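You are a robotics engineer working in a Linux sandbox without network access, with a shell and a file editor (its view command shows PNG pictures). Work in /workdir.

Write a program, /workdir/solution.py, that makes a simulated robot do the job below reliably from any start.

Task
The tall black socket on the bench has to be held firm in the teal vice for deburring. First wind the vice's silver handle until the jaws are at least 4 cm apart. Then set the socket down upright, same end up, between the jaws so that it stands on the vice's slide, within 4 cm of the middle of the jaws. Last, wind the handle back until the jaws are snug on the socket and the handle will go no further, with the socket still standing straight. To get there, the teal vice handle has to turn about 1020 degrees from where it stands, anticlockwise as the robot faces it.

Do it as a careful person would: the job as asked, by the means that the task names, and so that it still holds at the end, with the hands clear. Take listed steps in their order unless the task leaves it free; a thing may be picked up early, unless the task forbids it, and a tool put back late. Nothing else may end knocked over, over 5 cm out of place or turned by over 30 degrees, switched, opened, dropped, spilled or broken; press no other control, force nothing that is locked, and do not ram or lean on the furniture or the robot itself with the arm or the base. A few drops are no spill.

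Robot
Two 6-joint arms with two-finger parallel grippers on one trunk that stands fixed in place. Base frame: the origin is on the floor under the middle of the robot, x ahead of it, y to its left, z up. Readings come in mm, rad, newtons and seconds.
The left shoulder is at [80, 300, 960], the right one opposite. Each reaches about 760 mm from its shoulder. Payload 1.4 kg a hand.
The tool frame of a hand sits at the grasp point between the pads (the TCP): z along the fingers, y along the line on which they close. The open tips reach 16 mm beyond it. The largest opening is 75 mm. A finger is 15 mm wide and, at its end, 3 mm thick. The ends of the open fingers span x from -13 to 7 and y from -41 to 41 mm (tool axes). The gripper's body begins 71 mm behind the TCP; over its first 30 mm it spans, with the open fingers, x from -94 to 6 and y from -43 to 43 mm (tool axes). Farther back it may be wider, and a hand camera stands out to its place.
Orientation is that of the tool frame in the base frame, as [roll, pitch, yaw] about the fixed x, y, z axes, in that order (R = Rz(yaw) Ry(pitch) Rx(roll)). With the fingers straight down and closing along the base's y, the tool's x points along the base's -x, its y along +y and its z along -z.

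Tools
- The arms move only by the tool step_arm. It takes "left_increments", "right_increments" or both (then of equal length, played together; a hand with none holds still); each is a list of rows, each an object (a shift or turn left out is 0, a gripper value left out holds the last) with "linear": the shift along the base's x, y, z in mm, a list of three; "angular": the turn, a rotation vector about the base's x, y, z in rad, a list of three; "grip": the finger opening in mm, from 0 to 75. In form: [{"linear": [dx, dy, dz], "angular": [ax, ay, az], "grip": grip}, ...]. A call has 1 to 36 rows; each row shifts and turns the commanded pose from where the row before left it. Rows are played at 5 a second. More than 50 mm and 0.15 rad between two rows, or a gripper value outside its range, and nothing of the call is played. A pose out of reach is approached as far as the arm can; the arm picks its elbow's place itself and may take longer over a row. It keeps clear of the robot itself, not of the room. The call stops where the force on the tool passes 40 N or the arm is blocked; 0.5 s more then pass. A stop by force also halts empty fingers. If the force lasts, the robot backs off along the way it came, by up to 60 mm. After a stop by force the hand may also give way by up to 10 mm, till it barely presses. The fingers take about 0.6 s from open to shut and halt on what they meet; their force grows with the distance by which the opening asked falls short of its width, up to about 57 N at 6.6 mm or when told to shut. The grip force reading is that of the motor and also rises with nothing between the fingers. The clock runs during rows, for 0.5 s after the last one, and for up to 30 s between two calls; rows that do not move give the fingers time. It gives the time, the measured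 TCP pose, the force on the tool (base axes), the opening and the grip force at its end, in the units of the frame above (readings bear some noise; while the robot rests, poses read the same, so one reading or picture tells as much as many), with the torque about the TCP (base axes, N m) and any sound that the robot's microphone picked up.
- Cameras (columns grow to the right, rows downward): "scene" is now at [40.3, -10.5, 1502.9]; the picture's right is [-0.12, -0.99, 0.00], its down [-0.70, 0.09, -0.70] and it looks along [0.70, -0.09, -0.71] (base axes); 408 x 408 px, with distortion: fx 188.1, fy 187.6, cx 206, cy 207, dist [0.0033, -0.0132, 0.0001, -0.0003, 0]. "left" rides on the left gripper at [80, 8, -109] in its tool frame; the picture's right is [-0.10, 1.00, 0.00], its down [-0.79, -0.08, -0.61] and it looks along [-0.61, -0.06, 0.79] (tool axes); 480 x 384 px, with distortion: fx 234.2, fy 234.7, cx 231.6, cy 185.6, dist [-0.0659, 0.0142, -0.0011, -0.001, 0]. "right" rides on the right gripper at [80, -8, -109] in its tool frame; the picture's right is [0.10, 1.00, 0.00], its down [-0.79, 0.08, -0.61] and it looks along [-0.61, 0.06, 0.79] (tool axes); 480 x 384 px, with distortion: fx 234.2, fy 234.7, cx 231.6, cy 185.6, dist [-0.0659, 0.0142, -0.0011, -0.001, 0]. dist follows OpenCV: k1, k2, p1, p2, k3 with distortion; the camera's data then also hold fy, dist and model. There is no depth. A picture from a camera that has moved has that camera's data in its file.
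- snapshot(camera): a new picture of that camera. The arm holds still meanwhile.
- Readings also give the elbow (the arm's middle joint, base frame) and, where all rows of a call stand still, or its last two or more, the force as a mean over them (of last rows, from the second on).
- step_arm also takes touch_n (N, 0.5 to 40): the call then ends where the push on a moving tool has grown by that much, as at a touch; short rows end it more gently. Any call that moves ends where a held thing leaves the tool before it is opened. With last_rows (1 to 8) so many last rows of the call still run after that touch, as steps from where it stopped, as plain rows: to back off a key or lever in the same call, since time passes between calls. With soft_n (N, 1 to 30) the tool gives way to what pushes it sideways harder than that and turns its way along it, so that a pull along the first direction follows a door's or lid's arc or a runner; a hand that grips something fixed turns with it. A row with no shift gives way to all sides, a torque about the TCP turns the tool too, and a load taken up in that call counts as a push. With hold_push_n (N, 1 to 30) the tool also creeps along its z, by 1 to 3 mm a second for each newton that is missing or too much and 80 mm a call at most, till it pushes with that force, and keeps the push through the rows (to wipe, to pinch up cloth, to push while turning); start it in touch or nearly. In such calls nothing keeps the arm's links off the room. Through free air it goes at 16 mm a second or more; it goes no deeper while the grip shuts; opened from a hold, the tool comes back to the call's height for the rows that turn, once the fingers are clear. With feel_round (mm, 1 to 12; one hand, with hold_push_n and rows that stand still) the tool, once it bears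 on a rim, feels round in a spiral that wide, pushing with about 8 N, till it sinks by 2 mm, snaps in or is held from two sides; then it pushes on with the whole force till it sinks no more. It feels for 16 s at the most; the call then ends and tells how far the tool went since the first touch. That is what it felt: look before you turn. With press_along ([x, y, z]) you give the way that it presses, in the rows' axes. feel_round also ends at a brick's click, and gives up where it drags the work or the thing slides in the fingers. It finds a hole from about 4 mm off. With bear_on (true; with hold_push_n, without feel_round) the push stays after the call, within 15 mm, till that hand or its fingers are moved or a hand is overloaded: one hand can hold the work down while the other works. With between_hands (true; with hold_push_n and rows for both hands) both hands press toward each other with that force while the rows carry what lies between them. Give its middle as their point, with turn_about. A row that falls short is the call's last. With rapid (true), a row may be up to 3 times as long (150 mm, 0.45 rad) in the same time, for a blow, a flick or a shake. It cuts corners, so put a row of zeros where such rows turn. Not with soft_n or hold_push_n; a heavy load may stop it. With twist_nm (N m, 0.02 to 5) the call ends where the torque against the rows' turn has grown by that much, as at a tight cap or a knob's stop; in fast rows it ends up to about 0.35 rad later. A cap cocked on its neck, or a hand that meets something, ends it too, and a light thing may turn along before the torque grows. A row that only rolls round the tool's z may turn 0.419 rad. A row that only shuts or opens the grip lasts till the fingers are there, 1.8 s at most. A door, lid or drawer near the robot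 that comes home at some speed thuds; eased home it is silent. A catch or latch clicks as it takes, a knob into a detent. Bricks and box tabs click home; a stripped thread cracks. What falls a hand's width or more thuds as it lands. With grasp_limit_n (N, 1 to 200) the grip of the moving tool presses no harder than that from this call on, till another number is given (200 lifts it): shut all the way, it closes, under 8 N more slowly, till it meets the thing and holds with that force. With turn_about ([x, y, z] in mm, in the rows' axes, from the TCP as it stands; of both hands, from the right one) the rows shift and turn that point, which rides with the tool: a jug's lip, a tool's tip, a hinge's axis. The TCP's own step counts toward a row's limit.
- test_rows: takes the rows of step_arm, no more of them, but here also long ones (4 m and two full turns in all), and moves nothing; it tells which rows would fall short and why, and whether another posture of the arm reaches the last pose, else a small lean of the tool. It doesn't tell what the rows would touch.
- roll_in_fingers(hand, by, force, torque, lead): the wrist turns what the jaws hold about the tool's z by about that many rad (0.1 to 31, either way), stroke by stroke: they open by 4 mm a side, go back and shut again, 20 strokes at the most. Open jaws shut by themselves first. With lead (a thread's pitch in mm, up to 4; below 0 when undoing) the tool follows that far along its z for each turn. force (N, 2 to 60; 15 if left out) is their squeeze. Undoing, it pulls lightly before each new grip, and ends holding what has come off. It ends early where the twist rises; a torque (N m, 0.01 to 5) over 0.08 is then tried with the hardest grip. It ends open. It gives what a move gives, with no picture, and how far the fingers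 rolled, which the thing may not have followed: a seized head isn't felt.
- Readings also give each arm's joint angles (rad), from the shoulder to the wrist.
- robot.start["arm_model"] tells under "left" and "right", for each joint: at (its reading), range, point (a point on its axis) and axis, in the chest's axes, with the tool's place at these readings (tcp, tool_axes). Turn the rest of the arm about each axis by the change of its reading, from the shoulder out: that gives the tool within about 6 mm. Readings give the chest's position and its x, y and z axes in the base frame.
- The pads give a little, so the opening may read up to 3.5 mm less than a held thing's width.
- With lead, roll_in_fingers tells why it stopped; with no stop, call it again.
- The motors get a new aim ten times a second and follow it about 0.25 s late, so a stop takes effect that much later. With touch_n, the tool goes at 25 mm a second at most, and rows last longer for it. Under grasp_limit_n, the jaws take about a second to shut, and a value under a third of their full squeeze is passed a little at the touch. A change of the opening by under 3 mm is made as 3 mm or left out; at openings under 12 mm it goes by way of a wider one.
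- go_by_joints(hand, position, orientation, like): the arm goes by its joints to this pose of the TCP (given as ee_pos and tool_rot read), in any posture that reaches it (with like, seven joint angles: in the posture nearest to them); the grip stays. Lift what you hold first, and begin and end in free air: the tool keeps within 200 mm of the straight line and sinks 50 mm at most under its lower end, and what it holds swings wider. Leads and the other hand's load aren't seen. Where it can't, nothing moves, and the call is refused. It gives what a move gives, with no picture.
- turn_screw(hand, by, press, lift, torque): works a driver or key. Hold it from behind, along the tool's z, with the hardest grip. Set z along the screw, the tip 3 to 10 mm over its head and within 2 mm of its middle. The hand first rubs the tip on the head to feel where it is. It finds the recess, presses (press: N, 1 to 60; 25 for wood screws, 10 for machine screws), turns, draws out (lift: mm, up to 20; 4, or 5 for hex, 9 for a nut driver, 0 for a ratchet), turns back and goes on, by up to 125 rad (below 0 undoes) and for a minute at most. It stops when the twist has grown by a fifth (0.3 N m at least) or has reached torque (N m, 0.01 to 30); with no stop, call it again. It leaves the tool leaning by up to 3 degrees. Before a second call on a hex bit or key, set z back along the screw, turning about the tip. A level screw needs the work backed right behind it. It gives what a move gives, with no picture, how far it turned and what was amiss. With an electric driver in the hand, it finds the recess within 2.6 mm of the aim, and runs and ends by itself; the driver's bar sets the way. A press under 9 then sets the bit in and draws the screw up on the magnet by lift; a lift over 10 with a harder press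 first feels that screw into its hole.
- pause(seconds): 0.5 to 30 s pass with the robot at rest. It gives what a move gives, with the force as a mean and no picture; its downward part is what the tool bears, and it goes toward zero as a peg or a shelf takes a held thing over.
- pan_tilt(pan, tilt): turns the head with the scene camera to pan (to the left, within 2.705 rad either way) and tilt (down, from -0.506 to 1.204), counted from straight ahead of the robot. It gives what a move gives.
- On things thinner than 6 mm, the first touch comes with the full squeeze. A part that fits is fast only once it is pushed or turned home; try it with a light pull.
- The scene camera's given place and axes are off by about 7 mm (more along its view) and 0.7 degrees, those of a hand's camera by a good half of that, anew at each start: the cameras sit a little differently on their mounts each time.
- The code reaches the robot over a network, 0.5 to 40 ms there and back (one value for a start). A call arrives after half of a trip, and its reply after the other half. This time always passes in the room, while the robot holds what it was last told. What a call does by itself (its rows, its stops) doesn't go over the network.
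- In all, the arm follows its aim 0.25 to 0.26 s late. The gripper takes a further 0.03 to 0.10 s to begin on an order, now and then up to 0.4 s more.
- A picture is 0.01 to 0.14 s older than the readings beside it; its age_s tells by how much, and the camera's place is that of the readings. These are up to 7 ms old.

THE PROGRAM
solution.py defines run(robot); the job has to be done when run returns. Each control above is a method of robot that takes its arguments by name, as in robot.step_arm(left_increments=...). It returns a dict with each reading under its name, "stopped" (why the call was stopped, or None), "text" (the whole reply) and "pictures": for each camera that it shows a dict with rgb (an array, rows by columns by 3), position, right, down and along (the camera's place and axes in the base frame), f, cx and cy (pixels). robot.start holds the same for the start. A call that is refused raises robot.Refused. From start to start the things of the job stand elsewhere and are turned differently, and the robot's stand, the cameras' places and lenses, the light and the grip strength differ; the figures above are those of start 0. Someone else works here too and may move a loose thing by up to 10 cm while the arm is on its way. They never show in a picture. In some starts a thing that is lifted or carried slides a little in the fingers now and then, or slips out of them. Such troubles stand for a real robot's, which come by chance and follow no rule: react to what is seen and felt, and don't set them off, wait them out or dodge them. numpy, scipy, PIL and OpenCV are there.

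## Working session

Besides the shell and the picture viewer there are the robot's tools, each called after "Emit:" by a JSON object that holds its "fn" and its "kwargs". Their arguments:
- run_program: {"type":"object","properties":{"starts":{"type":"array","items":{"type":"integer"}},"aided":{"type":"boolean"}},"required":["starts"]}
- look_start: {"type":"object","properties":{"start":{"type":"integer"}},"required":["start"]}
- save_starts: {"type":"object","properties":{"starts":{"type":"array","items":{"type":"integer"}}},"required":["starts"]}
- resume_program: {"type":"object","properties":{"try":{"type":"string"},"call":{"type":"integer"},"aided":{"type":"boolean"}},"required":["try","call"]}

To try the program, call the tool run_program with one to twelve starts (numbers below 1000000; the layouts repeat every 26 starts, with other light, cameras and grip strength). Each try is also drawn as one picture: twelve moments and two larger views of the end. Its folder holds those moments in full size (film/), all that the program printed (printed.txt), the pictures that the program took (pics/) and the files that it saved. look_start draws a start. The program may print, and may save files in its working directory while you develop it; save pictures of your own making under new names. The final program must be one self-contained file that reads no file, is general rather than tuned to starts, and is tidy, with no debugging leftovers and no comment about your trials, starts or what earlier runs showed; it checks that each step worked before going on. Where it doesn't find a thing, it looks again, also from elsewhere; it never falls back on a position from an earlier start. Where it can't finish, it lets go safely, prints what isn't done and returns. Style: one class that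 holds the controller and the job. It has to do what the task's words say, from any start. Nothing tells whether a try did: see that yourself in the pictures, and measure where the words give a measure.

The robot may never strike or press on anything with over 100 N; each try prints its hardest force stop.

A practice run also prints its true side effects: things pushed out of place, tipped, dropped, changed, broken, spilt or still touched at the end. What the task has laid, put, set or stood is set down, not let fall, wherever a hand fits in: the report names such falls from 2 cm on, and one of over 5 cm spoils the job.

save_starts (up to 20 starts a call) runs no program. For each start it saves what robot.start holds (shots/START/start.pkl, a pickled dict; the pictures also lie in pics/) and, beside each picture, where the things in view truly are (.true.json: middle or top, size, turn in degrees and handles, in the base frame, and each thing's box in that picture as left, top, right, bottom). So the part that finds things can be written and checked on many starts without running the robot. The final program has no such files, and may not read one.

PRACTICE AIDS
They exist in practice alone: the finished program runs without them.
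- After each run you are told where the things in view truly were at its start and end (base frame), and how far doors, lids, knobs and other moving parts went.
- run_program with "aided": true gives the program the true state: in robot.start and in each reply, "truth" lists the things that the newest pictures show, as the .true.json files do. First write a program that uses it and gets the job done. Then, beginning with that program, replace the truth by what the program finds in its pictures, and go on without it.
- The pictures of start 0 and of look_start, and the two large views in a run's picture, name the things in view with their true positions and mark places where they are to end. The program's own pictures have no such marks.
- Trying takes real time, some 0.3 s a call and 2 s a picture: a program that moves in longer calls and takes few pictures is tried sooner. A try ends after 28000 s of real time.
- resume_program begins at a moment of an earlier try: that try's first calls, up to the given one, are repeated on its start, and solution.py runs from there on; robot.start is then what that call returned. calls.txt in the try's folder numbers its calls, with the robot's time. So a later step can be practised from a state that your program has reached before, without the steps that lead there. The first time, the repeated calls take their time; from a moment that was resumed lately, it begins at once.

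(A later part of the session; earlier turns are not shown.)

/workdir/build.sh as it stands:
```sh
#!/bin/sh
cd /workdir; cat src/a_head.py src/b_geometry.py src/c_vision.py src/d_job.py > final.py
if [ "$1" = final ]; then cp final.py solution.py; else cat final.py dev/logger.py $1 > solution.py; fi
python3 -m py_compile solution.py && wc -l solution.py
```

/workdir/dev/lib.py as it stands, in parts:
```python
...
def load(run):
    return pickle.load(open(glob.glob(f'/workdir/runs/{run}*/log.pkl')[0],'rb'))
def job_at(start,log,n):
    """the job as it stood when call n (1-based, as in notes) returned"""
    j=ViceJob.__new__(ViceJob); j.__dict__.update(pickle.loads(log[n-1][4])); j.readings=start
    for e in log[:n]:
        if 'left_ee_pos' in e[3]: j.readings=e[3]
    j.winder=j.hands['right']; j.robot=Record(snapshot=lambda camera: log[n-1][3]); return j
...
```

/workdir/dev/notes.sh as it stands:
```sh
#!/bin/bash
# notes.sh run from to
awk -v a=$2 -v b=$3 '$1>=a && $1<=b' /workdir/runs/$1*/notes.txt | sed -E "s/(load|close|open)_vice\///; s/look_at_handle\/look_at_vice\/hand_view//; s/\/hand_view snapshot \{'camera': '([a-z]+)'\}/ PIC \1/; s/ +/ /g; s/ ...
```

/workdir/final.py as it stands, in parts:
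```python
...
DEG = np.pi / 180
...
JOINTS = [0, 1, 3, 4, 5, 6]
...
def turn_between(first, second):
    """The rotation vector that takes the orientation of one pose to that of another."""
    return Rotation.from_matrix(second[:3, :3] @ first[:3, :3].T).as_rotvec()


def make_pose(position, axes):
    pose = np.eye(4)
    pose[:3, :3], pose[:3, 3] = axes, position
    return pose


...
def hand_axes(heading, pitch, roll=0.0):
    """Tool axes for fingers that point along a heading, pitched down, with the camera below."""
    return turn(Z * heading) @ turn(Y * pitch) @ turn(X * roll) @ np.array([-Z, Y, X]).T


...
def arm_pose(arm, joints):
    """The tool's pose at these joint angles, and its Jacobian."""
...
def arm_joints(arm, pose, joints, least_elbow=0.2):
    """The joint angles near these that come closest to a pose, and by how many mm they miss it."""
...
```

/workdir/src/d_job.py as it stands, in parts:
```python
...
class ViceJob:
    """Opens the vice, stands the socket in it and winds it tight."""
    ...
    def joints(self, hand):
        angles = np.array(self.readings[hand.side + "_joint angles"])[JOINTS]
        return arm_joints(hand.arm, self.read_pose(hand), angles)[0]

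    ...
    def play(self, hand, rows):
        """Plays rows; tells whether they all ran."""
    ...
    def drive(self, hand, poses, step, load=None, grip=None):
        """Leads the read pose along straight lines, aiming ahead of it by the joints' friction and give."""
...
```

```bash
cd /workdir && dev/notes.sh 010_start2 85 140 200; echo; dev/notes.sh 010_start0 85 175 200
```

```text
 85 find_socket/scene_view snapshot {'camera': 'scene'} S[-33. -220. 37.] t0 H2789
 85 search_socket [-30.3 -220. 37.5] 0.91
 85 plan right 24 None
 86 overview/move r t176 at[-229.1 -131.6 119.8] miss[1. -1.6 -5.2][-0.2 0.3 -0.2] el2.36 w74.7 S[-33. -220. 37.] t0 H2789
 87 overview/ snapshot {'camera': 'right'} S[-33. -220. 37.] t0 H2789
 87 fit_vice share 0.85 n258 d[3.6 -1.5 -1.2][0.1 -0.3 -0.2] gap 46.3>44.4
 87 fit_bar -1262 0.89
 87 plan right 24 None
 88 pick/move r t179 at[-116.9 -238.8 93.1] miss[-0.5 3.9 0.2][-0.3 -0.3 0.8] el2.21 w74.7 S[-33. -220. 37.] t0 H2789
 89 pick/look_at_socket PIC right S[-33. -220. 37.] t0 H2789
 89 search_socket [-38.3 -224. 37.5] 0.89
 89 fit_socket [-29.9 -222.1 37. ] [-0. 0.1 89.9] 0.97
 90 pick/move r t181 at[-66.9 -232.7 78.5] miss[0.7 -0.8 1.1][-0.1 -0.1 -0.2] el2.00 w74.7 S[-33. -220. 37.] t0 H2789
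 91 pick/move r t182 at[-67.3 -230.4 77.6] miss[0.3 1.5 0.2][0.3 -0.1 0.3] el2.00 w74.7 S[-33. -220. 37.] t0 H2789
 92 pick/move r t183 at[-69.7 -234.8 73.4] miss[-2.1 -3. -4. ][-0.6 1. -0.5] el2.00 w74.7 S[-33. -220. 37.] t0 H2789
 93 pick/move r t184 at[-67.2 -230.9 80.6] miss[0.4 1. 3.2][0.3 -0.4 0.4] el2.00 w74.7 S[-33. -220. 37.] t0 H2789
 94 pick/look_at_socket PIC right S[-33. -220. 37.] t0 H2789
 94 search_socket [-31.6 -223.8 37. ] 0.96
 94 fit_socket [-29.3 -222.8 38. ] [-0. 0.1 89.9] 0.97
 95 pick/move r t186 at[-31.3 -224.5 70.3] miss[1.8 -0.6 2.3][0.1 -0.6 -0.2] el1.84 w74.7 S[-33. -220. 37.] t0 H2789
 96 pick/move r t187 at[-33.4 -222.6 67.4] miss[-0.3 1.2 -0.6][0.3 0. 0.4] el1.84 w74.7 S[-33. -220. 37.] t0 H2789
 97 pick/move r t188 at[-34.3 -225.3 65.8] miss[-1.2 -1.5 -2.2][-0.4 0.6 -0.5] el1.83 w74.7 S[-33. -220. 37.] t0 H2789
 98 pick/move r t189 at[-33.2 -223.4 67.9] miss[-0.1 0.5 -0.1][-0.1 0.1 0.3] el1.83 w74.7 S[-33. -220. 37.] t0 H2789
 99 pick/look_at_socket PIC right S[-33. -220. 37.] t0 H2789
 99 search_socket [-33. -224.1 38. ] 0.94
 99 fit_socket [-28.9 -223. 38.4] [-0.2 0.1 89.8] 1.00
100 pick/set_grip r t191 at[-31.7 -222.3 70.7] miss[1.4 1.6 2.7][0.2 -0.6 0.5] el1.84 w33.2 S[-33. -219. 38.] t1 H2789
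101 pick/press r t192 at[-31.5 -221.5 71.8] miss[0.2 0.8 1.1][0.2 -0.5 0.4] el1.84 w33.2 S[-33. -219. 38.] t1 H2789
102 pick/move r t194 at[-30.3 -220.9 98.5] miss[1.2 0.6 1.7][0. -0.5 0.3] el1.80 w33.2 S[-32. -217. 64.] t1 H2789
103 insert/carry/move r t196 at[-26.7 -154.5 178.5] miss[1.3 -3. 2.5][0.1 -0.2 -0.7] el1.45 w33.2 S[-29. -153. 144.] t1 H2789
104 insert/carry/move r t197 at[-28.7 -121.9 176.6] miss[-1.1 0.4 0.6][0.2 -0.1 0.4] el1.36 w33.2 S[-31. -121. 142.] t2 H2789
105 insert/look_at_vice PIC right S[-31. -121. 142.] t2 H2789
105 search_socket [27. -0. 16.7] 0.66
105 fit_socket [28.3 -0.7 14.8] [-65.4 0.4 -24.5] 0.92
105 fit_vice share 0.84 n276 d[-3.2 1.4 -2. ][-0.2 0.4 -0.2] gap 46.2>46.1
106 insert/carry/move r t199 at[-23.8 -91.4 175. ] miss[1.9 -0.8 -0.4][-0.2 -0.2 0. ] el1.23 w33.2 S[-24. -91. 143.] t2 H2789
107 insert/carry/move r t200 at[-26. -91.8 172. ] miss[-0.3 -1.3 -3.4][-0.4 0.6 -0.6] el1.24 w33.2 S[-26. -92. 139.] t2 H2789
108 insert/carry/move r t202 at[-27. -89.4 173.7] miss[-1.3 1.1 -1.7][0.2 0.3 0.4] el1.24 w33.2 S[-27. -89. 140.] t2 H2789
109 insert/carry/move r t203 at[-24.7 -90.9 176.4] miss[1. -0.4 1. ][0. -0.3 -0.3] el1.24 w33.2 S[-25. -90. 143.] t2 H2789
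110 insert/look_at_vice PIC right S[-25. -90. 143.] t2 H2789
110 search_socket [27.4 -0.7 14.3] 0.82
110 fit_socket [28.3 -0.6 14.5] [-65. 0.7 -25. ] 0.92
110 fit_vice share 0.85 n281 d[-0.9 0.4 -2.3][0.2 -0.1 0.1] gap 46.2>46.2
111 insert/carry/move r t204 at[-25.9 -90. 179.8] miss[-0.7 0.5 4.5][0.1 -0.3 0.3] el1.20 w33.2 S[-26. -89. 149.] t2 H2789
112 insert/carry/move r t205 at[-24.6 -91. 175.7] miss[0.6 -0.5 0.4][-0.2 0.1 -0.2] el1.20 w33.2 S[-25. -90. 145.] t2 H2789
113 insert/carry/move r t207 at[-24.6 -48.8 175.3] miss[0.6 -0.3 -0. ][0.1 0. -0.2] el1.06 w33.2 S[-25. -48. 144.] t2 H2789
114 insert/look_at_vice PIC right S[-25. -48. 144.] t2 H2789
114 search_socket [29.2 -0.6 14.9] 0.82
114 fit_socket [28.4 -0.5 14.4] [-64.8 0.7 -25.2] 0.88
114 fit_vice share 0.88 n266 d[-0.3 0.3 0.1][-0.1 -0.4 -0. ] gap 46.2>46.3
115 insert/carry/move r t208 at[-25.9 -46.2 175.1] miss[-1. 2.1 -0.2][0.4 -0.1 0.4] el1.05 w33.2 S[-26. -46. 143.] t2 H2789
116 insert/carry/move r t210 at[-24.3 -48.9 175.1] miss[0.7 -0.6 -0.2][-0.3 0.1 -0. ] el1.03 w33.2 S[-25. -47. 143.] t3 H2789
117 insert/carry/move r t212 at[-24.8 -2.2 176.6] miss[0.1 -1.9 1.3][-0.2 -0.2 -0. ] el0.79 w33.2 S[-25. -2. 144.] t3 H2789
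118 insert/carry/move r t213 at[-24.9 -0.2 173.7] miss[0. 0.1 -1.6][0.1 0.2 -0.1] el0.78 w33.2 S[-25. 0. 141.] t3 H2789
119 insert/carry/move r t214 at[-24.4 0.2 179.8] miss[0.5 0.5 4.5][0.1 -0.4 -0. ] el0.76 w33.2 S[-24. 1. 147.] t2 H2789
120 insert/carry/move r t215 at[-24.8 0.9 179.5] miss[0.1 1.2 4.2][0.3 -0.4 0.2] el0.76 w33.2 S[-24. 1. 147.] t2 H2789
121 insert/look_at_vice PIC right S[-24. 1. 147.] t2 H2789
121 search_socket [28.4 -0.5 14.4] 0.11
121 fit_socket [28.4 -0.5 14.3] [-64.8 0.6 -25.2] 0.17
121 fit_vice share 0.85 n236 d[0.4 -0.2 -0.8][-0.2 0. 0.2] gap 46.2>46.3
122 insert/set_down/press r t217 at[-23.9 0.4 171.9] miss[1. 0.7 5.6][0.8 -0.9 -0. ] el0.84 w33.2 S[-25. 2. 140.] t1 H2789
123 insert/set_down/press r t219 at[-26.4 -0.1 165.2] miss[-1.5 0.2 -0.1][-0.2 0.5 0. ] el0.82 w33.2 S[-27. 1. 136.] t3 H2789
124 insert/set_down/set_grip r t221 at[-27.6 1.1 167.4] miss[-2.7 1.4 2.1][0.5 0.8 0.2] el0.82 w39.1 S[-29. 0. 134.] t0 H2789
125 insert/set_down/set_grip r t222 at[-27.8 1.8 167.6] miss[-2.9 2.1 2.3][0.7 0.7 0.5] el0.83 w42.5 S[-29. 0. 134.] t0 H2789
126 insert/set_down/move r t224 at[-31.5 -4.8 190.6] miss[1. 0.5 -9.9][-0.3 0.7 -0.5] el0.75 w44.0 S[-29. 0. 134.] t0 H2789
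127 insert/set_down/move r t226 at[-116.8 -58.9 201.9] miss[-1.3 1.2 1.4][0.2 -0.4 0.4] el1.53 w44.0 S[-29. 0. 134.] t0 H2789
128 insert PIC right S[-29. 0. 134.] t0 H2789
129 overview/move r t228 at[-229.4 -132.1 125.3] miss[0.6 -2.1 0.3][-0.1 0. -0.2] el2.33 w75.0 S[-29. 0. 134.] t0 H2789
130 overview/ snapshot {'camera': 'right'} S[-29. 0. 134.] t0 H2789
130 fit_vice share 0.87 n253 d[2. -2.1 6.1][0.2 0.3 -0. ] gap 46.2>45.6
130 fit_bar -1262 0.93
131 scene_view snapshot {'camera': 'scene'} S[-29. 0. 134.] t0 H2789
132 overview/move r t230 at[-231.4 -131.7 119.5] miss[-1.4 -1.7 -5.5][-0.2 0.3 -0. ] el2.36 w75.0 S[-29. 0. 134.] t0 H2789
133 overview/ snapshot {'camera': 'right'} S[-29. 0. 134.] t0 H2789
133 fit_vice share 0.82 n254 d[2.8 -0.3 -1.3][0.1 -0.2 0.1] gap 46.1>44.0
133 fit_bar -1263 0.88
134 wind/move r t232 at[-186.4 0.1 33.1] miss[1. 0.1 2.1][0.8 0.1 -0.2] el1.92 w40.0 S[-29. 0. 134.] t0 H2789
135 wind/face_handle/move r t236 at[-173.2 -39.4 74.5] miss[-0.8 4.6 -0.5][-0.7 0. 0.4] el1.87 w40.0 S[-29. 0. 134.] t0 H2789
136 wind/ snapshot {'camera': 'right'} S[-29. 0. 134.] t0 H2789
136 fit_vice share 0.85 n306 d[-7.5 -1.4 -2.1][0.3 -0.1 0.2] gap 45.9>47.1
136 fit_bar -1258 0.73
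137 wind/face_handle/move r t240 at[-173.5 2.7 28.3] miss[-1.1 1. -2.7][-0.5 0.4 0.3] el1.85 w40.0 S[-29. 0. 134.] t0 H2789
138 wind/move r t242 at[-137.3 1. 32.4] miss[-0.9 -0.7 1.3][0.1 -0.1 0.2] el1.74 w40.0 S[-29. 0. 134.] t0 H2789
139 wind/set_grip r t243 at[-136.6 1.3 32.1] miss[-0.2 -0.3 1. ][0. -0.2 -0.1] el1.74 w8.7 S[-29. 0. 134.] t0 H2788
140 wind/stroke/press r t246 at[-135.3 39. 56.5] miss[1.1 -0.2 1.3][0.2 -0.2 -0.2] el1.73 w8.7 S[-28. 0. 134.] t0 H2727

 85 leave_handle/overview/ snapshot {'camera': 'right'} S[-33. -220. 37.] t0 H2789
 85 fit_vice share 0.83 n267 d[-6.7 5.1 4.3][0.3 1. -0.2] gap 46.1>47.2
 85 fit_bar -1262 0.92
 86 find_socket/park r t172 at[-418.1 -517.6 202.2] miss[1.3 -1.2 -1.2][-0.3 1. 0.2] el1.69 w74.6 S[-33. -220. 37.] t0 H2789
 87 find_socket/scene_view snapshot {'camera': 'scene'} S[-33. -220. 37.] t0 H2789
 87 search_socket [-32.9 -220. 37.5] 0.91
 87 plan right 24 [-71.9 -135. 37.5]
 88 overview/move r t177 at[-229.3 -129.8 124.1] miss[0.7 0.2 -0.9][0.1 0.2 0. ] el1.99 w74.6 S[-33. -220. 37.] t0 H2789
 89 overview/ snapshot {'camera': 'right'} S[-33. -220. 37.] t0 H2789
 89 fit_vice share 0.81 n264 d[4.2 -2. 2.3][-0.2 0.2 -0.1] gap 46.3>44.5
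 89 fit_bar -1262 0.93
 89 plan right 24 [-71.9 -135. 37.5]
 90 pick/move r t180 at[-119.7 -238.9 93.2] miss[-0.2 1.9 0.3][-0.2 0.2 0.6] el1.77 w74.6 S[-33. -220. 37.] t0 H2789
 91 pick/look_at_socket PIC right S[-33. -220. 37.] t0 H2789
 91 search_socket [-24.9 -220. 34. ] 0.84
 91 fit_socket [-28.3 -220.9 37.2] [0.3 0.1 89.7] 0.91
 92 pick/move r t182 at[-66.4 -230.8 78. ] miss[-0.2 -0.9 0.4][-0.1 0. -0.5] el1.48 w74.6 S[-33. -220. 37.] t0 H2789
 93 pick/look_at_socket PIC right S[-33. -220. 37.] t0 H2789
 93 search_socket [-28.3 -220.9 37.2] 0.94
 93 fit_socket [-28. -219.9 38.3] [0.3 0.3 89.6] 0.94
 94 pick/move r t184 at[-31.7 -220.5 68.7] miss[0.2 0.3 0.4][-0.1 -0.2 0.4] el1.24 w74.6 S[-33. -220. 37.] t0 H2789
 95 pick/look_at_socket PIC right S[-33. -220. 37.] t0 H2789
 95 search_socket [-29.3 -218.7 38.3] 0.93
 95 fit_socket [-27.9 -218.4 39.3] [0. 0.2 89.8] 0.97
 96 pick/set_grip r t186 at[-32.2 -220.3 68.1] miss[-0.3 0.6 -0.2][-0.1 0.1 0.4] el1.23 w33.3 S[-33. -221. 38.] t0 H2789
 97 pick/press r t188 at[-32. -220.6 69.7] miss[0.2 -0.3 1.6][-0.1 0.1 0. ] el1.23 w33.3 S[-33. -221. 38.] t0 H2789
 98 pick/move r t189 at[-32.1 -220.2 92.9] miss[-0.1 0.4 -1.8][-0.1 0.6 0. ] el1.17 w33.3 S[-34. -221. 60.] t1 H2789
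 99 carry/move r t191 at[-75.4 -139.5 75.4] miss[0.5 -2.9 -3.5][0.2 0.3 -0.6] el1.35 w33.3 S[-76. -141. 42.] t1 H2789
100 carry/move r t192 at[-76.4 -138.2 76.8] miss[-0.5 -1.6 -2.1][-0.4 0.4 0.3] el1.35 w33.3 S[-76. -141. 43.] t1 H2789
101 carry/move r t193 at[-74.2 -137.1 81.6] miss[1.7 -0.6 2.7][0.2 -0.5 -0.3] el1.35 w33.3 S[-74. -139. 48.] t0 H2789
102 carry/move r t194 at[-77.8 -136.8 75.4] miss[-1.9 -0.2 -3.5][-0.2 0.5 0.3] el1.36 w33.3 S[-78. -139. 42.] t1 H2789
103 set_down/press r t196 at[-75.3 -136.3 74.4] miss[0.6 0.3 7.5][-0. -0.7 -0.5] el1.37 w33.3 S[-74. -139. 42.] t1 H2789
104 set_down/press r t198 at[-77.4 -136.6 68.6] miss[-1.5 0. 2.7][-0.1 -0. -0.1] el1.38 w33.3 S[-77. -138. 38.] t0 H2789
105 set_down/set_grip r t200 at[-77. -137.9 69.1] miss[-1.1 -1.3 3.2][-0.2 -0. -0.2] el1.37 w39.3 S[-77. -138. 37.] t0 H2789
106 set_down/set_grip r t201 at[-77. -137.9 69.1] miss[-1.1 -1.3 3.2][-0.2 -0. -0.2] el1.37 w44.2 S[-77. -138. 37.] t0 H2789
107 set_down/move r t203 at[-86.1 -138.9 101.7] miss[-1.6 1.1 0.7][0.2 -0.1 0.1] el1.39 w44.2 S[-77. -138. 37.] t0 H2789
108 set_down/move r t204 at[-176.6 -175.4 107.7] miss[1.5 1.5 6.7][0.4 -0.7 -0.1] el1.94 w44.2 S[-77. -138. 37.] t0 H2789
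109 find_socket/park r t208 at[-412.7 -519.1 202.8] miss[2.1 -0.7 -2.2][-0.2 0.5 0.1] el1.70 w44.2 S[-77. -138. 37.] t0 H2789
110 find_socket/scene_view snapshot {'camera': 'scene'} S[-77. -138. 37.] t0 H2789
110 search_socket [-80.9 -140. 37.5] 0.84
110 plan left 21 None
111 overview/move l t212 at[-230.7 130.8 121.7] miss[-0.7 0.8 -3.3][0.2 0.7 0.2] el2.20 w74.9 S[-77. -138. 37.] t0 H2789
112 overview/ snapshot {'camera': 'left'} S[-77. -138. 37.] t0 H2789
112 fit_vice share 0.80 n280 d[0.9 1.3 0.4][-0.5 -3.3 -2.4] gap 46.1>47.3
112 fit_bar -1259 0.96
112 plan left 18 None
113 pick/move l t215 at[-157.7 -95.3 95.4] miss[-0.2 -0.7 3.2][-0.4 -0.2 0.1] el1.58 w74.9 S[-77. -138. 37.] t0 H2789
114 pick/look_at_socket PIC left S[-77. -138. 37.] t0 H2789
114 search_socket [-76.9 -132. 41. ] 0.81
114 fit_socket [-73.1 -135.6 40.8] [-0.4 -0.5 89.3] 0.94
115 pick/move l t217 at[-107.2 -117.3 80.4] miss[-0.4 -1.3 -0.1][-0.1 -0.1 -0.4] el1.21 w74.9 S[-77. -138. 37.] t0 H2789
116 pick/move l t218 at[-106.5 -116.3 81.7] miss[0.4 -0.3 1.2][-0.1 0.1 0.2] el1.20 w74.9 S[-77. -138. 37.] t0 H2789
117 pick/move l t220 at[-107.2 -116.3 79.8] miss[-0.4 -0.3 -0.7][-0.2 -0.3 -0.3] el1.22 w74.9 S[-77. -138. 37.] t0 H2789
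118 pick/look_at_socket PIC left S[-77. -138. 37.] t0 H2789
118 search_socket [-74.8 -133.8 40.8] 0.79
118 fit_socket [-72. -136.3 41.7] [-0.5 -0.6 89.2] 0.94
119 pick/move l t221 at[-76.5 -135. 72.1] miss[-1. -0.7 1.2][0.5 0.3 0.2] el0.85 w74.9 S[-77. -138. 37.] t0 H2789
120 pick/move l t222 at[-75.5 -134.5 70.2] miss[-0. -0.2 -0.7][-0.3 0.1 -0.3] el0.86 w74.9 S[-77. -138. 37.] t0 H2789
121 pick/look_at_socket PIC left S[-77. -138. 37.] t0 H2789
121 search_socket [-74.5 -137.6 41.7] 0.76
121 fit_socket [-75. -137.1 42.8] [-0.1 -0.7 89.3] 0.75
122 pick/move l t224 at[-78.8 -132.1 62.4] miss[-0.3 3. -9.5][0.6 0.3 0.4] el0.91 w74.9 S[-77. -138. 37.] t0 H2789
123 pick/move l t225 at[-78.6 -135.1 75.4] miss[-0.1 -0. 3.5][-0.2 -0.2 -0. ] el0.89 w74.9 S[-77. -138. 37.] t0 H2789
124 pick/move l t226 at[-79. -134.6 74.3] miss[-0.5 0.5 2.4][-0.2 -0. 0.1] el0.89 w74.9 S[-77. -138. 37.] t0 H2789
125 pick/move l t227 at[-77.9 -135.3 74.2] miss[0.6 -0.2 2.3][0. -0. -0.2] el0.88 w74.9 S[-77. -138. 37.] t0 H2789
126 pick/look_at_socket PIC left S[-77. -138. 37.] t0 H2789
126 search_socket [-80. -135.9 42.8] 0.83
126 fit_socket [-76.3 -137.9 42.1] [-0.4 -0.4 89.4] 0.84
127 pick/move l t228 at[-77.6 -135.3 71.5] miss[2.2 0.6 0.2][-0.2 -0.5 0.3] el0.90 w74.9 S[-77. -138. 37.] t0 H2789
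128 pick/move l t229 at[-81.2 -135.6 66.8] miss[-1.4 0.3 -4.5][0.2 0.6 -0.3] el0.90 w74.9 S[-77. -138. 37.] t0 H2789
129 pick/move l t230 at[-78.2 -136.6 75. ] miss[1.6 -0.6 3.7][-0. -0.5 0.3] el0.89 w74.9 S[-77. -138. 37.] t0 H2789
130 pick/move l t232 at[-80. -136.2 72. ] miss[-0.2 -0.2 0.7][-0.4 -0.2 -0. ] el0.91 w74.9 S[-77. -138. 37.] t0 H2789
131 pick/set_grip l t233 at[-80. -136.2 72.1] miss[-0.2 -0.2 0.8][-0.6 -0.2 -0.2] el0.91 w33.8 S[-77. -139. 38.] t0 H2789
132 pick/press l t235 at[-79.2 -136.3 73.5] miss[0.8 -0.1 1.4][-0.3 -0.1 -0.1] el0.91 w33.8 S[-78. -140. 38.] t0 H2789
133 pick/move l t236 at[-81.3 -136.6 93. ] miss[-2.1 -0.4 -5.5][0.5 1. -0.3] el0.85 w33.8 S[-79. -140. 55.] t1 H2789
134 insert/carry/move l t242 at[-31.3 151.3 173.8] miss[-3.2 0.9 -2. ][0.3 1. -0.2] el1.07 w33.3 S[-28. 149. 139.] t1 H2789
135 insert/carry/move l t243 at[-26.8 122.1 181.5] miss[1.1 0.8 5.6][0. -0.6 0.2] el1.01 w33.3 S[-23. 120. 147.] t1 H2789
136 insert/look_at_vice PIC left S[-23. 120. 147.] t1 H2789
136 search_socket [27.2 0. 12.9] 0.83
136 fit_socket [28. 0.2 15.2] [-71.7 -0.4 -18.3] 0.83
136 fit_vice share 0.65 n284 d[-1.5 -2.4 -2.8][0.4 0.2 -0.1] gap 46.2>46.3
137 insert/carry/move l t245 at[-28.7 91. 177.8] miss[0.7 -0.8 1.5][-0.1 -0.4 0.1] el0.96 w33.3 S[-24. 93. 146.] t0 H2789
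138 insert/carry/move l t246 at[-28.8 91. 177.8] miss[0.6 -0.8 1.5][-0.2 -0.4 -0.2] el0.96 w33.3 S[-24. 92. 146.] t0 H2789
139 insert/carry/move l t247 at[-29.6 93.2 176.4] miss[-0.2 1.4 0.1][0.2 0.2 0.4] el0.95 w33.3 S[-25. 94. 145.] t0 H2789
140 insert/carry/move l t248 at[-29.1 91. 176. ] miss[0.3 -0.8 -0.3][-0.1 -0.5 -0.2] el0.97 w33.3 S[-24. 92. 145.] t0 H2789
141 insert/look_at_vice PIC left S[-24. 92. 145.] t0 H2789
141 search_socket [28. 0.2 15.2] 0.85
141 fit_socket [27.9 0.3 15.4] [-71. -0.6 -19. ] 0.92
141 fit_vice share 0.77 n211 d[-0.4 5.7 -1.5][-0.5 0.4 -0.5] gap 46.2>46.1
142 insert/carry/move l t249 at[-30. 94. 176.] miss[-0.6 2.2 0.1][0.1 0.4 0.2] el0.92 w33.3 S[-24. 92. 145.] t1 H2789
143 insert/carry/move l t250 at[-29.3 90.7 177. ] miss[-0. -1.1 1.1][0. -0.1 0.1] el0.92 w33.3 S[-23. 89. 147.] t1 H2789
144 insert/carry/move l t252 at[-29.2 90.8 176.5] miss[0.1 -1. 0.6][-0. -0.1 -0.1] el0.92 w33.3 S[-23. 88. 146.] t0 H2789
145 insert/carry/move l t254 at[-29.2 49.6 175.7] miss[0.1 -0.2 -0.2][0.1 -0. -0.1] el0.82 w33.3 S[-21. 49. 143.] t1 H2789
146 insert/look_at_vice PIC left S[-21. 49. 143.] t1 H2789
146 search_socket [28.8 0.3 15.7] 0.77
146 fit_socket [27.9 0.1 15.4] [-70.6 -0.4 -19.4] 0.75
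146 fit_vice share 0.58 n201 d[-0.3 -3.4 -5.7][-0.4 -0.8 1.3] gap 46.2>46.1
147 insert/carry/move l t255 at[-29.7 47.1 175.7] miss[-0.7 -2.7 -0.2][0. 0.3 -0.2] el0.71 w33.3 S[-20. 46. 144.] t3 H2789
148 insert/carry/move l t256 at[-28.9 49.2 170.7] miss[0.2 -0.6 -5.2][-0.1 0.3 -0.3] el0.73 w33.3 S[-20. 47. 140.] t3 H2789
149 insert/carry/move l t257 at[-29.6 51.3 173.8] miss[-0.5 1.5 -2.1][0.2 0.3 0.2] el0.72 w33.3 S[-20. 50. 142.] t3 H2789
150 insert/carry/move l t258 at[-29. 48.9 178.7] miss[0. -0.9 2.8][-0. -0.2 -0.1] el0.71 w33.3 S[-19. 49. 147.] t2 H2789
151 insert/carry/move l t260 at[-38.7 9.2 175.3] miss[-9.5 7.4 -0.4][0.9 3.1 0.5] el0.40 w33.3 S[-21. 16. 138.] t6 H2789
152 insert/carry/move l t262 at[-37.5 8. 173.6] miss[-8.3 6.2 -2.2][1.2 2.5 0.5] el0.45 w33.3 S[-21. 16. 138.] t5 H2789
153 insert/carry/move l t263 at[-39. 7.1 174.4] miss[-9.8 5.3 -1.3][1.1 3. 0.6] el0.38 w33.3 S[-21. 15. 138.] t6 H2789
154 insert/carry/move l t264 at[-37.8 7.4 172.5] miss[-8.6 5.6 -3.3][1.4 2.5 0.3] el0.44 w33.3 S[-21. 15. 138.] t5 H2789
155 insert/look_at_vice PIC left S[-21. 15. 138.] t5 H2789
155 search_socket [26. 0.1 14.8] 0.28
155 fit_socket [27.1 -0.1 12.9] [-70.7 -0.4 -19.3] 0.32
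155 fit_vice share 0.39 n210 d[-1.5 -4.7 -1.1][1. 0.4 2.7] gap 46.2>46.1
156 insert/set_down/press l t266 at[-35.7 8.1 171.4] miss[-6.5 6.3 4.6][0.8 1.6 0.7] el0.52 w33.3 S[-20. 15. 137.] t4 H2789
157 insert/set_down/press l t268 at[-34.6 8.8 167.7] miss[-5.4 7. 1.9][1.1 1.4 1. ] el0.55 w33.3 S[-20. 15. 137.] t4 H2789
158 insert/set_down/set_grip l t269 at[-35.8 6.1 167.9] miss[-6.6 4.3 2.1][0.7 1.4 0.7] el0.55 w39.3 S[-23. 15. 135.] t0 H2789
159 insert/set_down/set_grip l t270 at[-36.5 3.7 168.1] miss[-7.4 2. 2.3][0.7 1.4 0.7] el0.55 w44.2 S[-23. 15. 135.] t0 H2789
160 insert/set_down/move l t272 at[-39.6 4.4 171.8] miss[-1.5 -0.5 -28.3][1. 2.8 0.1] el0.45 w44.2 S[-23. 15. 135.] t0 H2789
161 insert/set_down/move l t274 at[-129.9 31.5 194. ] miss[6.4 -6.5 -6.3][-0.5 -0.6 -1.3] el1.46 w44.2 S[-31. 17. 134.] t0 H2789
162 insert PIC left S[-31. 17. 134.] t0 H2789
163 overview/move l t276 at[-227.9 126.8 127.2] miss[2.1 -3.2 2.2][-0.6 -0.7 -0.1] el2.12 w74.9 S[-31. 17. 134.] t0 H2789
164 overview/ snapshot {'camera': 'left'} S[-31. 17. 134.] t0 H2789
164 fit_vice share 0.86 n273 d[5.1 -2.3 11.1][0.3 0.5 -0.8] gap 46.2>45.7
164 fit_bar -1258 0.91
165 scene_view snapshot {'camera': 'scene'} S[-31. 17. 134.] t0 H2789
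166 overview/park l t280 at[-430.7 371.1 212.8] miss[-1.8 -0.9 -2. ][-0.5 0.6 0.2] el1.70 w74.9 S[-31. 17. 134.] t0 H2789
167 overview/move r t284 at[-229.5 -131.4 124. ] miss[0.5 -1.4 -1. ][-0. -0. 0.2] el2.02 w74.9 S[-31. 17. 134.] t0 H2789
168 overview/ snapshot {'camera': 'right'} S[-31. 17. 134.] t0 H2789
168 fit_vice share 0.80 n266 d[-0.7 -0.1 -0.5][-0. -0.1 -0. ] gap 46.1>44.8
168 fit_bar -1262 0.95
169 wind/move r t287 at[-191.6 -2. 32.6] miss[-4.1 -2. 1.6][0.4 -0.1 -0.4] el1.57 w40.0 S[-31. 17. 134.] t0 H2789
170 wind/face_handle/move r t290 at[-173.1 -39.6 72.4] miss[-0.5 4.4 -2.6][0. 0.4 0.3] el1.48 w40.0 S[-31. 17. 134.] t0 H2789
171 wind/ snapshot {'camera': 'right'} S[-31. 17. 134.] t0 H2789
171 fit_vice share 0.79 n329 d[-0.7 -1.3 -2.6][-0.3 -0.3 0.3] gap 46.1>46.3
171 fit_bar -1258 0.82
172 wind/face_handle/move r t294 at[-173.2 -0.9 29.1] miss[-0.7 -2.4 -1.9][-0.8 0.2 -0.4] el1.48 w40.0 S[-31. 17. 134.] t0 H2789
173 wind/move r t296 at[-136. 3.4 33.9] miss[0.5 1.9 2.9][0.2 -0.2 0.4] el1.29 w40.0 S[-31. 17. 134.] t0 H2789
174 wind/set_grip r t297 at[-135.3 2.4 33.5] miss[1.2 0.9 2.5][0.7 -0.1 0.2] el1.29 w8.6 S[-31. 17. 134.] t0 H2787
175 wind/stroke/press r t300 at[-136. 39.7 56.9] miss[0.5 0.5 1.9][-0.3 -0.4 0.4] el1.30 w8.6 S[-30. 17. 134.] t0 H2728
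```

View /workdir/runs/010_start0/film.png

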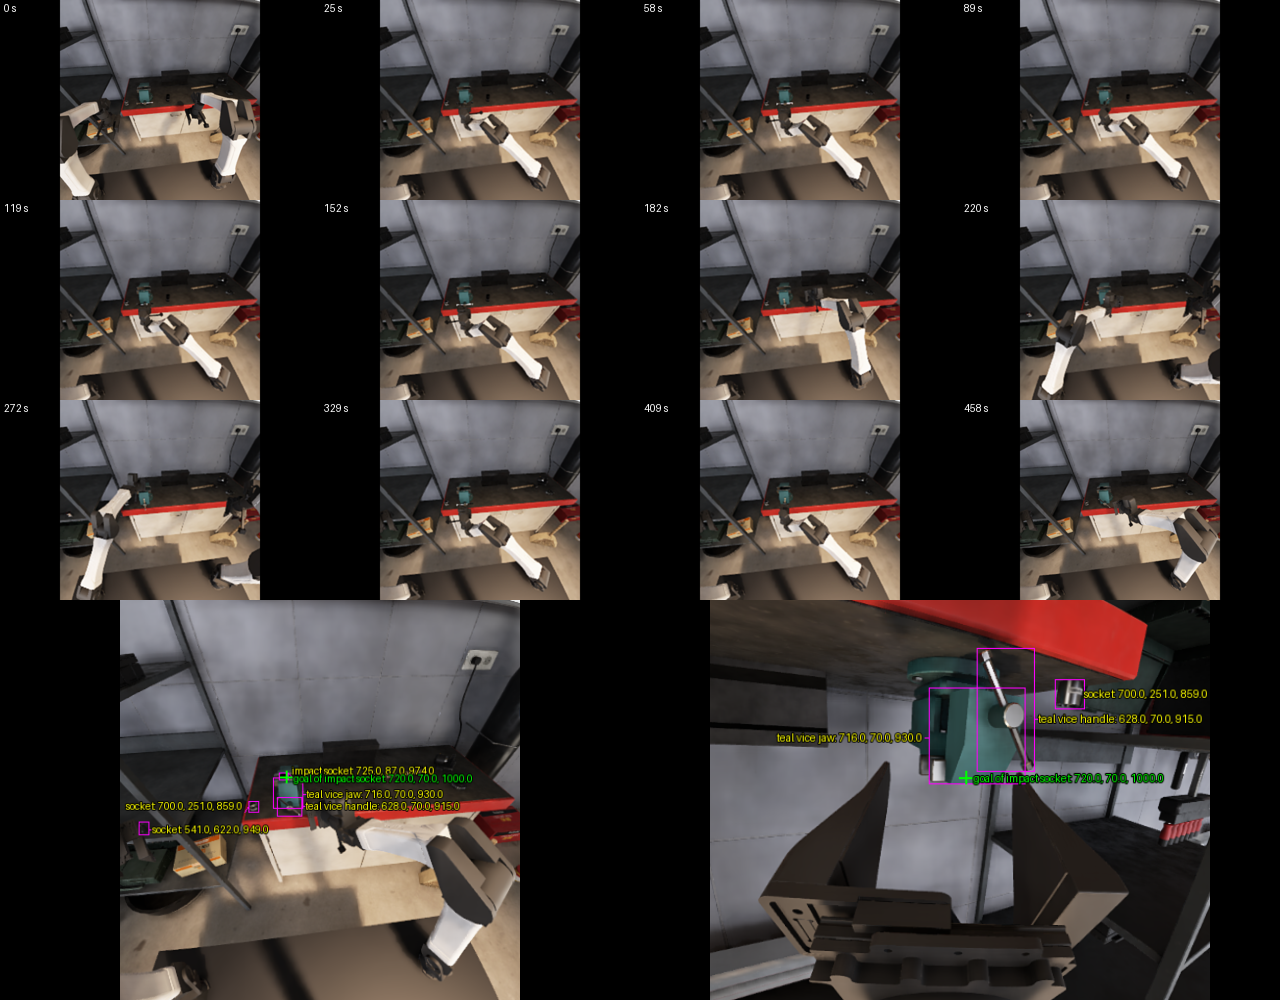

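```bash
cd /workdir && cat > dev/j1.py <<'EOF'
from lib import *
for run in sys.argv[1:]:
    start,log=load(run); prev={}
    print(run)
    for n,(name,tag,k,r,st) in enumerate(log,1):
        if name!='step_arm' or st is None: continue
        side=next(iter(k)).split('_')[0]; j=job_at(start,log,n); h=j.hands[side]
        q=j.joints(h); raw=np.array(r[side+'_joint angles'])[JOINTS]; c=arm_joints(h.arm,h.aim,q)[0]
        if side in prev and ('load_vice' in tag):
            q0,c0=prev[side]
            f=lambda a:' '.join(f'{x*1000:5.0f}' for x in np.clip(a,-9,9))
            print(f"{n:3d} {side[0]} {tag.split('/',1)[1][:18]:18s} dq{f(q-q0)} | c-q{f(c-q)} | g-q{f(h.goal-q)} | L{h.load:.0f}")
        prev[side]=q,c
EOF
python3 dev/j1.py 010_start2 010_start0
```

```text
010_start2
 84 r find_socket/park   dq-1201   -74  -610  1378  -287  -122 | c-q    2     3    -2    -3     6     7 | g-q    5   -14     4     1     3    15 | L0
 86 r overview/move      dq 1181    74   661 -1430   271   121 | c-q    5     5   -14   -10     5    -8 | g-q    5   -11    -7    13     2     0 | L0
 88 r pick/move          dq -396   251  -150  -122  -264  -128 | c-q   -7     7   -12    -9    -7     0 | g-q   -7    -1    -1     5     4     9 | L0
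 90 r pick/move          dq  -12   194  -207    15     8     7 | c-q   -4     9    -9     7     4     8 | g-q    1     1     3    -3    -4     1 | L0
 91 r pick/move          dq    1     3     2    -6   -10     3 | c-q   -4     6     9    -9    -5     5 | g-q   -0    -2     1     4     6    -2 | L0
 92 r pick/move          dq   -2    -2     1    23    15    -4 | c-q   -3   -18     9   -10     1    -2 | g-q    2    -0     0   -20    -9     1 | L0
 93 r pick/move          dq    0    -5    -0   -22   -18     1 | c-q    0   -15    10   -21    -3     4 | g-q    1     5     0     2     9     0 | L0
 95 r pick/move          dq   -1   136  -167    29    12     1 | c-q   -0    10    -7     6     7     4 | g-q    1    -0     2     8    -3    -0 | L0
 96 r pick/move          dq    0     1     3     5   -13     1 | c-q    2     7     8     7     1     1 | g-q    1    -1    -1     3    10    -1 | L0
 97 r pick/move          dq    2    -1    -2    16    21    -0 | c-q    0   -10    -1    -7     3    -4 | g-q   -1    -0     1   -13   -12    -1 | L0
 98 r pick/move          dq   -2     0    -1    -9   -16    -3 | c-q   -1   -13    12   -27    -6    -2 | g-q    0    -0     2    -4     4     2 | L0
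100 r pick/set_grip      dq    0    -1     1   -14    -4    -0 | c-q   -1   -13    11   -13    -2    -1 | g-q    0     0     1    10     8     3 | L0
101 r pick/press         dq   -1    -1     5   -13    -7    -3 | c-q   -1   -34   -10   -72     0     0 | g-q    1     1    -5    13     7     3 | L3
102 r pick/move          dq   -0   -49   -37    78    -4    -4 | c-q   -1   -41   -21   -58    -3     1 | g-q    0    -1     1     7     4     4 | L3
103 r insert/carry/move  dq  112    -5  -355   392    27    15 | c-q    5   -13   -19   -62     4     4 | g-q    4     3     3    -2    -8    -5 | L3
104 r insert/carry/move  dq    2    55   -83    39  -207   -94 | c-q    4    -9   -27   -54    -6    -2 | g-q    0     5    -8     6     7     1 | L3
106 r insert/carry/move  dq   50    78  -129    48    47    24 | c-q    6   -17   -19   -55     9    12 | g-q    2    -6     6     0    -0     5 | L3
107 r insert/carry/move  dq    3    -2     5     9    11     8 | c-q    4   -45    -2   -64    -2     7 | g-q   -1    -3     1    -9   -11    -3 | L3
108 r insert/carry/move  dq   -1    -3     5   -10   -19    -2 | c-q    3   -45    -6   -81    -7    -3 | g-q   -0    -0    -4     1     8    -1 | L3
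109 r insert/carry/move  dq   -0    -0    -5    -3    12    -1 | c-q    3   -45   -21   -72     2    -3 | g-q    0    -0     1     4    -5    -1 | L3
111 r insert/carry/move  dq   -1     6   -38    43    -9    -3 | c-q    1   -13   -16   -64    -9    -0 | g-q   -0     5     5    -6     4     2 | L3
112 r insert/carry/move  dq    0     8    -3     2     9     1 | c-q    1   -17     9   -91     1     9 | g-q   -0    -3     9    -8    -5     1 | L3
113 r insert/carry/move  dq   73    88  -141    46    63    36 | c-q    5   -18   -10   -68     3     6 | g-q    1    -1     1     1    -1    -3 | L3
115 r insert/carry/move  dq    0     6   -10     8   -12     3 | c-q    1   -15   -22   -54    -6     5 | g-q   -2     3   -11    14     7    -3 | L3
116 r insert/carry/move  dq   -2     8   -21    23     8    -6 | c-q    1   -20    -9   -67     7     0 | g-q    1    -5    10    -9    -1     4 | L3
117 r insert/carry/move  dq   77   136  -242   100    71    32 | c-q    6   -13   -20   -61     7    13 | g-q    2     7    -9     3    -1     5 | L3
118 r insert/carry/move  dq    2     8    -6     1    -2     9 | c-q    5   -16   -20   -60    -4     8 | g-q    0    -1    -3     2     0    -4 | L3
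119 r insert/carry/move  dq    1    -0   -17     8     2    -5 | c-q    4   -35    -6   -67    -3     1 | g-q   -1    -1    14    -6    -2     1 | L3
120 r insert/carry/move  dq    0    -1     4    -4    -4     1 | c-q    3   -43    18   -87    -7     7 | g-q   -1     0    10    -2     2     1 | L3
122 r insert/set_down/pr dq   -1   -21    75   -68     3     7 | c-q    2   -33     3   -64     9     7 | g-q    0    10   -12    22     1    -3 | L3
123 r insert/set_down/pr dq    2    11   -17    34     1    -2 | c-q    1     8    25   -26     8    -0 | g-q   -1    -2    10   -17     0    -2 | L0
124 r insert/set_down/se dq   -0    -2    -4     4    -9    11 | c-q    1    10    28   -31    17   -11 | g-q   -1     0    14   -21     9   -13 | L0
125 r insert/set_down/se dq   -0    -3     7    -9    -5    -0 | c-q    2    13    21   -22    23   -11 | g-q   -1     3     6   -12    14   -12 | L0
126 r insert/set_down/mo dq    0   -13   -77    99    22    -5 | c-q   -0   -28     4    -1     1    -6 | g-q   -1   -11   -11     9    -7    -7 | L0
127 r insert/set_down/mo dq   -3  -504   778  -294   -15   -12 | c-q   -2   -19    17   -14    -8    -0 | g-q   -2     6    -8    10     4     3 | L0
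129 r overview/move      dq   91  -403   802  -398   275   114 | c-q    7   -17    18   -19     8    10 | g-q    5     3    -1    -2     2     2 | L0
010_start0
 86 r find_socket/park   dq-1033  -344  -305  1361  -139   -64 | c-q   -5    -0    -1     1    -0    -4 | g-q   -5   -17    14    -9   -12     4 | L0
 88 r overview/move      dq 1016   366   307 -1385   133    51 | c-q    5    13   -10   -12    -2    -9 | g-q    1    -4     4    -2     3    -2 | L0
 90 r pick/move          dq -291   257  -225   -44  -142   -69 | c-q    0    13    -6     1     4    -2 | g-q   -2    -1     5    -8     7     7 | L0
 92 r pick/move          dq   -4   212  -291    76    16     9 | c-q   -0    15    -9     2     9     3 | g-q   -1     2    -1    -2    -9    -2 | L0
 94 r pick/move          dq   -0   155  -240    81   -15    -8 | c-q    1    15   -11     7     1     2 | g-q    1     1    -2     5     5     6 | L0
 96 r pick/set_grip      dq    1     1    -3     7     0     2 | c-q    0    15    -8    -0     1    -0 | g-q    0     0     0    -2     5     4 | L0
 97 r pick/press         dq   -0    -1    -6     9    -0    -1 | c-q    1   -10   -21   -62    -0     1 | g-q    0     1     6    -9     0     1 | L3
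 98 r pick/move          dq    0   -26   -57    94    -0     0 | c-q    0   -45   -14   -71     0    -1 | g-q   -1    -6    14   -18     0    -0 | L3
 99 r carry/move         dq  138   -54   182  -141    11    12 | c-q    7   -46    -4   -82    11     0 | g-q    4    -4    -4     4    -5    -7 | L3
100 r carry/move         dq    1    -3    -5    12   -10   -13 | c-q    9   -46   -20   -71     2    -0 | g-q    3    -1     0    -8     6     6 | L3
101 r carry/move         dq    2    -2    -2   -14    10     8 | c-q    8   -45   -14   -82    12     5 | g-q    1     1     2     6    -5    -2 | L3
102 r carry/move         dq    0     1     8    10   -10    -4 | c-q    9   -38    -7   -67     2    -2 | g-q    0    -0    -6    -3     5     1 | L3
103 r set_down/press     dq    4     7    10   -38    18     1 | c-q    5    -7    -4   -87     4     4 | g-q   -4    11     1    -1   -13    -0 | L3
104 r set_down/press     dq   -2     4     8     1    -9    -1 | c-q    4    17     7   -32    -3     5 | g-q   -2    10    -6    -5    -4     1 | L0
105 r set_down/set_grip  dq   -2    -1     0     1     1    -1 | c-q    5    18     7   -33    -5     5 | g-q   -0    11    -6    -6    -6     2 | L0
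106 r set_down/set_grip  dq    0     0     0     0     0     0 | c-q    5    18     7   -33    -5     5 | g-q   -0    11    -6    -6    -6     2 | L0
107 r set_down/move      dq    2   -83    14    65    -6     4 | c-q    3   -13    -5     0     1     5 | g-q   -2     6   -11     8     0    -2 | L0
108 r set_down/move      dq    1  -353   555  -213     4     1 | c-q    2    -8    12   -22     3    -7 | g-q   -2     7     7    -0    -3    -3 | L0
109 r find_socket/park   dq -866  -484  -247  1467    -6    12 | c-q   -3     5    -6     1     6    -7 | g-q   -5   -12     3     3    -8    -1 | L0
111 l overview/move      dq  653   244   503 -1429  -216  -100 | c-q    2     9    -8   -19   -11    -4 | g-q    1    -4     1    -9    -3     0 | L0
113 l pick/move          dq  404   573  -627   -25   259   142 | c-q   -1    16   -10     6    -5    -2 | g-q   -1     5    -1     3    -2    -5 | L0
115 l pick/move          dq  -13   233  -367   138    -9    -8 | c-q   -3    14   -10    10    -5    -5 | g-q   -1    -1    -1     5     6     3 | L0
116 l pick/move          dq   -0    -0    -7    11     9     6 | c-q   -3     4    -4     3     6     0 | g-q   -1    -0     6    -6    -3    -3 | L0
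117 l pick/move          dq   -1    -2    18   -23    -8    -4 | c-q   -2     1     1     1    -4    -6 | g-q    1     2   -12    17     5     1 | L0
119 l pick/move          dq    4   201  -369   183    13    -0 | c-q   -6    15    -2    -3     2    -0 | g-q   -4    -0    11   -19    -9     1 | L0
120 l pick/move          dq   -5     1    14   -23   -17     3 | c-q   -3    14    10   -13    -3     1 | g-q    2    -1    -2     4     8    -2 | L0
122 l pick/move          dq    3    -9    40   -20    15    -5 | c-q    1   -20    -7    -0     3    -3 | g-q    1    -7   -17    14    -7     3 | L0
123 l pick/move          dq    1   -14   -13    12    -8     4 | c-q    0   -10   -24    17    -9     4 | g-q    0     7    -4     2     1    -0 | L0
124 l pick/move          dq   -0    -1     3     0     1     2 | c-q    1    23   -30    18    -1     0 | g-q    0     8    -8     1    -0    -2 | L0
125 l pick/move          dq   -1     9   -18    10    -4    -4 | c-q    1    20   -18     9     0    -5 | g-q    1    -1    10    -9     3     2 | L0
127 l pick/move          dq    1     0    18   -27     8     3 | c-q    2   -12    -1     4     4     3 | g-q    1    -5     2    12    -5    -1 | L0
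128 l pick/move          dq    1    -1     4    18   -11    -1 | c-q    3   -14    -4    14    -5    -2 | g-q    1    -3    -2    -6     6    -0 | L0
129 l pick/move          dq    2    -2   -14    -4    14    -2 | c-q    1   -15   -10    -5     2    -2 | g-q   -2    -2    11    -2    -8     2 | L0
130 l pick/move          dq   -2    -6    24   -16   -10     6 | c-q   -1    -9    -8     9   -10     1 | g-q    0     5   -12    14     2    -3 | L0
131 l pick/set_grip      dq   -1    -0     1    -1    -4     2 | c-q    0    -9    -8    10    -6    -1 | g-q    1     5   -13    15     6    -5 | L0
132 l pick/press         dq   -2     1    -4     0    -4     3 | c-q    1   -40   -17   -55    -6    -0 | g-q    2    -1     4    -0     4    -3 | L3
133 l pick/move          dq    1   -21   -54    94    -4    -1 | c-q   -2   -46   -33   -55    -6     3 | g-q   -1    -7     7   -19     4     1 | L3
134 l insert/carry/move  dq -414  -295   216    89    22   -32 | c-q   -1   -10   -37   -70     7    -2 | g-q    1     5    -2   -22     4     4 | L3
135 l insert/carry/move  dq   -3    30   -61     5  -198   -63 | c-q   -1    -9   -27   -65   -10    -3 | g-q    1     3     9    -2    -3     1 | L3
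137 l insert/carry/move  dq   49    26   -50    29    40    32 | c-q    1    -9   -31   -57     5     5 | g-q   -1     0    -1     8    -2    -1 | L3
138 l insert/carry/move  dq   -1    -0     0    -0    -5    -0 | c-q   -1    -9   -32   -52    -6    -2 | g-q   -0     1    -1     8     3    -1 | L3
139 l insert/carry/move  dq   -1     1    -6    17    10    -1 | c-q   -0    -9   -27   -63     1    -4 | g-q    0    -0     5    -9    -6    -0 | L3
140 l insert/carry/move  dq    1    -4    20   -30   -10    -1 | c-q    0   -11   -26   -60    -9    -4 | g-q   -0     4   -15    21     4     1 | L3
142 l insert/carry/move  dq   10    16   -56    62    28     1 | c-q    4    -6   -35   -58     6    -0 | g-q    3     1     4   -12    -0    -0 | L3
143 l insert/carry/move  dq    6     0     3   -12     4     1 | c-q    1    -5   -17   -73    -3    -2 | g-q   -3     1     1     1    -5    -1 | L3
144 l insert/carry/move  dq   -1     1     1    -1    -5    -1 | c-q   -3    -5   -17   -66   -13    -5 | g-q   -1     0     0     2     0    -0 | L3
145 l insert/carry/move  dq   74    59  -106    47    70    26 | c-q    0    -6   -35   -52     4     6 | g-q   -0    -0    -0     1     0     1 | L3
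147 l insert/carry/move  dq   -2    36  -105    97   -24   -13 | c-q   -6   -13   -19   -65   -12    -5 | g-q   -4    -7    16   -14     1    -1 | L3
148 l insert/carry/move  dq   -5    -2    25   -22    -6     0 | c-q   -4   -43   -14   -73    -1    -5 | g-q    1    -5    -8     8     6    -1 | L3
149 l insert/carry/move  dq   -0    -6    -2     9    10    -2 | c-q   -2   -40   -36   -57     5    -4 | g-q    1     1    -6    -1    -4     1 | L3
150 l insert/carry/move  dq    2     1   -14     3    -5    -1 | c-q   -2   -22   -26   -73    -9     0 | g-q   -1    -0     8    -4     1     1 | L3
151 l insert/carry/move  dq   76   150  -324   234    79    38 | c-q    3    -7     3  -153     5     1 | g-q    5     7    31   -94    -3    -4 | L3
152 l insert/carry/move  dq    2   -17    48   -40     4    -6 | c-q    4    14    -5  -158   -17    -4 | g-q    3    24   -17   -54    -7     2 | L3
153 l insert/carry/move  dq    2    21   -52    40     2     5 | c-q    4    10    18  -199   -24     1 | g-q    1     3    36   -95    -9    -3 | L3
154 l insert/carry/move  dq   -1   -21    55   -41    -1    -9 | c-q    5    33     6  -158   -29    -0 | g-q    1    23   -19   -54    -8     7 | L3
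156 l insert/set_down/pr dq   -2   -31    79   -66     3     7 | c-q    8    13    18  -161   -37     6 | g-q    3    20     6   -57   -10    -1 | L3
157 l insert/set_down/pr dq    0    -4    24   -22     6    -3 | c-q    8    70    20   -86   -43     6 | g-q    3    21    -9   -41   -16     3 | L0
158 l insert/set_down/se dq    3    -8    15   -10    -4     4 | c-q    5    77     5   -76   -39     2 | g-q   -0    29   -25   -31   -12    -2 | L0
159 l insert/set_down/se dq    4     1    -2     2     4     2 | c-q    0    76     7   -78   -43    -0 | g-q   -4    28   -22   -33   -16    -4 | L0
160 l insert/set_down/mo dq   -2    36  -105    94   -12    -2 | c-q   -0    39   -45   -12   -31    -4 | g-q   -2    -9   -56    13    -4    -1 | L0
161 l insert/set_down/mo dq    0  -600  1006  -470   -24    -3 | c-q   -1   -15    -0    -3    -8    -0 | g-q   -1   -30    10    33    22     3 | L0
163 l overview/move      dq -179  -334   660  -242  -195  -101 | c-q   -5    -9    -3     6   -13    -9 | g-q   -5    -3    -0    19     1    -8 | L0
```

```bash
cd /workdir && cat > dev/e5.py <<'EOF'

def run(robot):
    job = ViceJob(robot); h = job.hands['right']
    pose = make_pose((480, -100, 1000), hand_axes(0.4, 20 * DEG))
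    job.drive(h, [pose], 28)
    c = arm_joints(h.arm, h.aim, job.joints(h))[0]; out = []
    raw = lambda: np.array(job.readings['right_joint angles'])[JOINTS]
    for k in (3, 2, 1):
        for n in (1, 3, 8):
            res = []
            for amp in (60, 10, 10, -60, -10, -10, 30, 10, -30, -10, 40, -40):
                rows = []; q0 = job.joints(h)
                for i in range(n):
                    c[k] += amp / 1000 / n; aim = arm_pose(h.arm, c)[0]
                    rows.append({"linear": (aim - h.aim)[:3, 3].tolist(), "angular": turn_between(h.aim, aim).tolist()}); h.aim = aim
                job.play(h, rows + [{}, {}]); q = job.joints(h)
                res.append(f"{amp}:{(q - q0)[k] * 1000:.0f}/{(c - q)[k] * 1000:.0f}"); out.append((k, n, amp, c.copy(), q, raw()))
            print(k, n, ' '.join(res))
    pickle.dump(out, open('e5.pkl', 'wb'))
EOF
./build.sh dev/e5.py
```

```text
1072 solution.py
```

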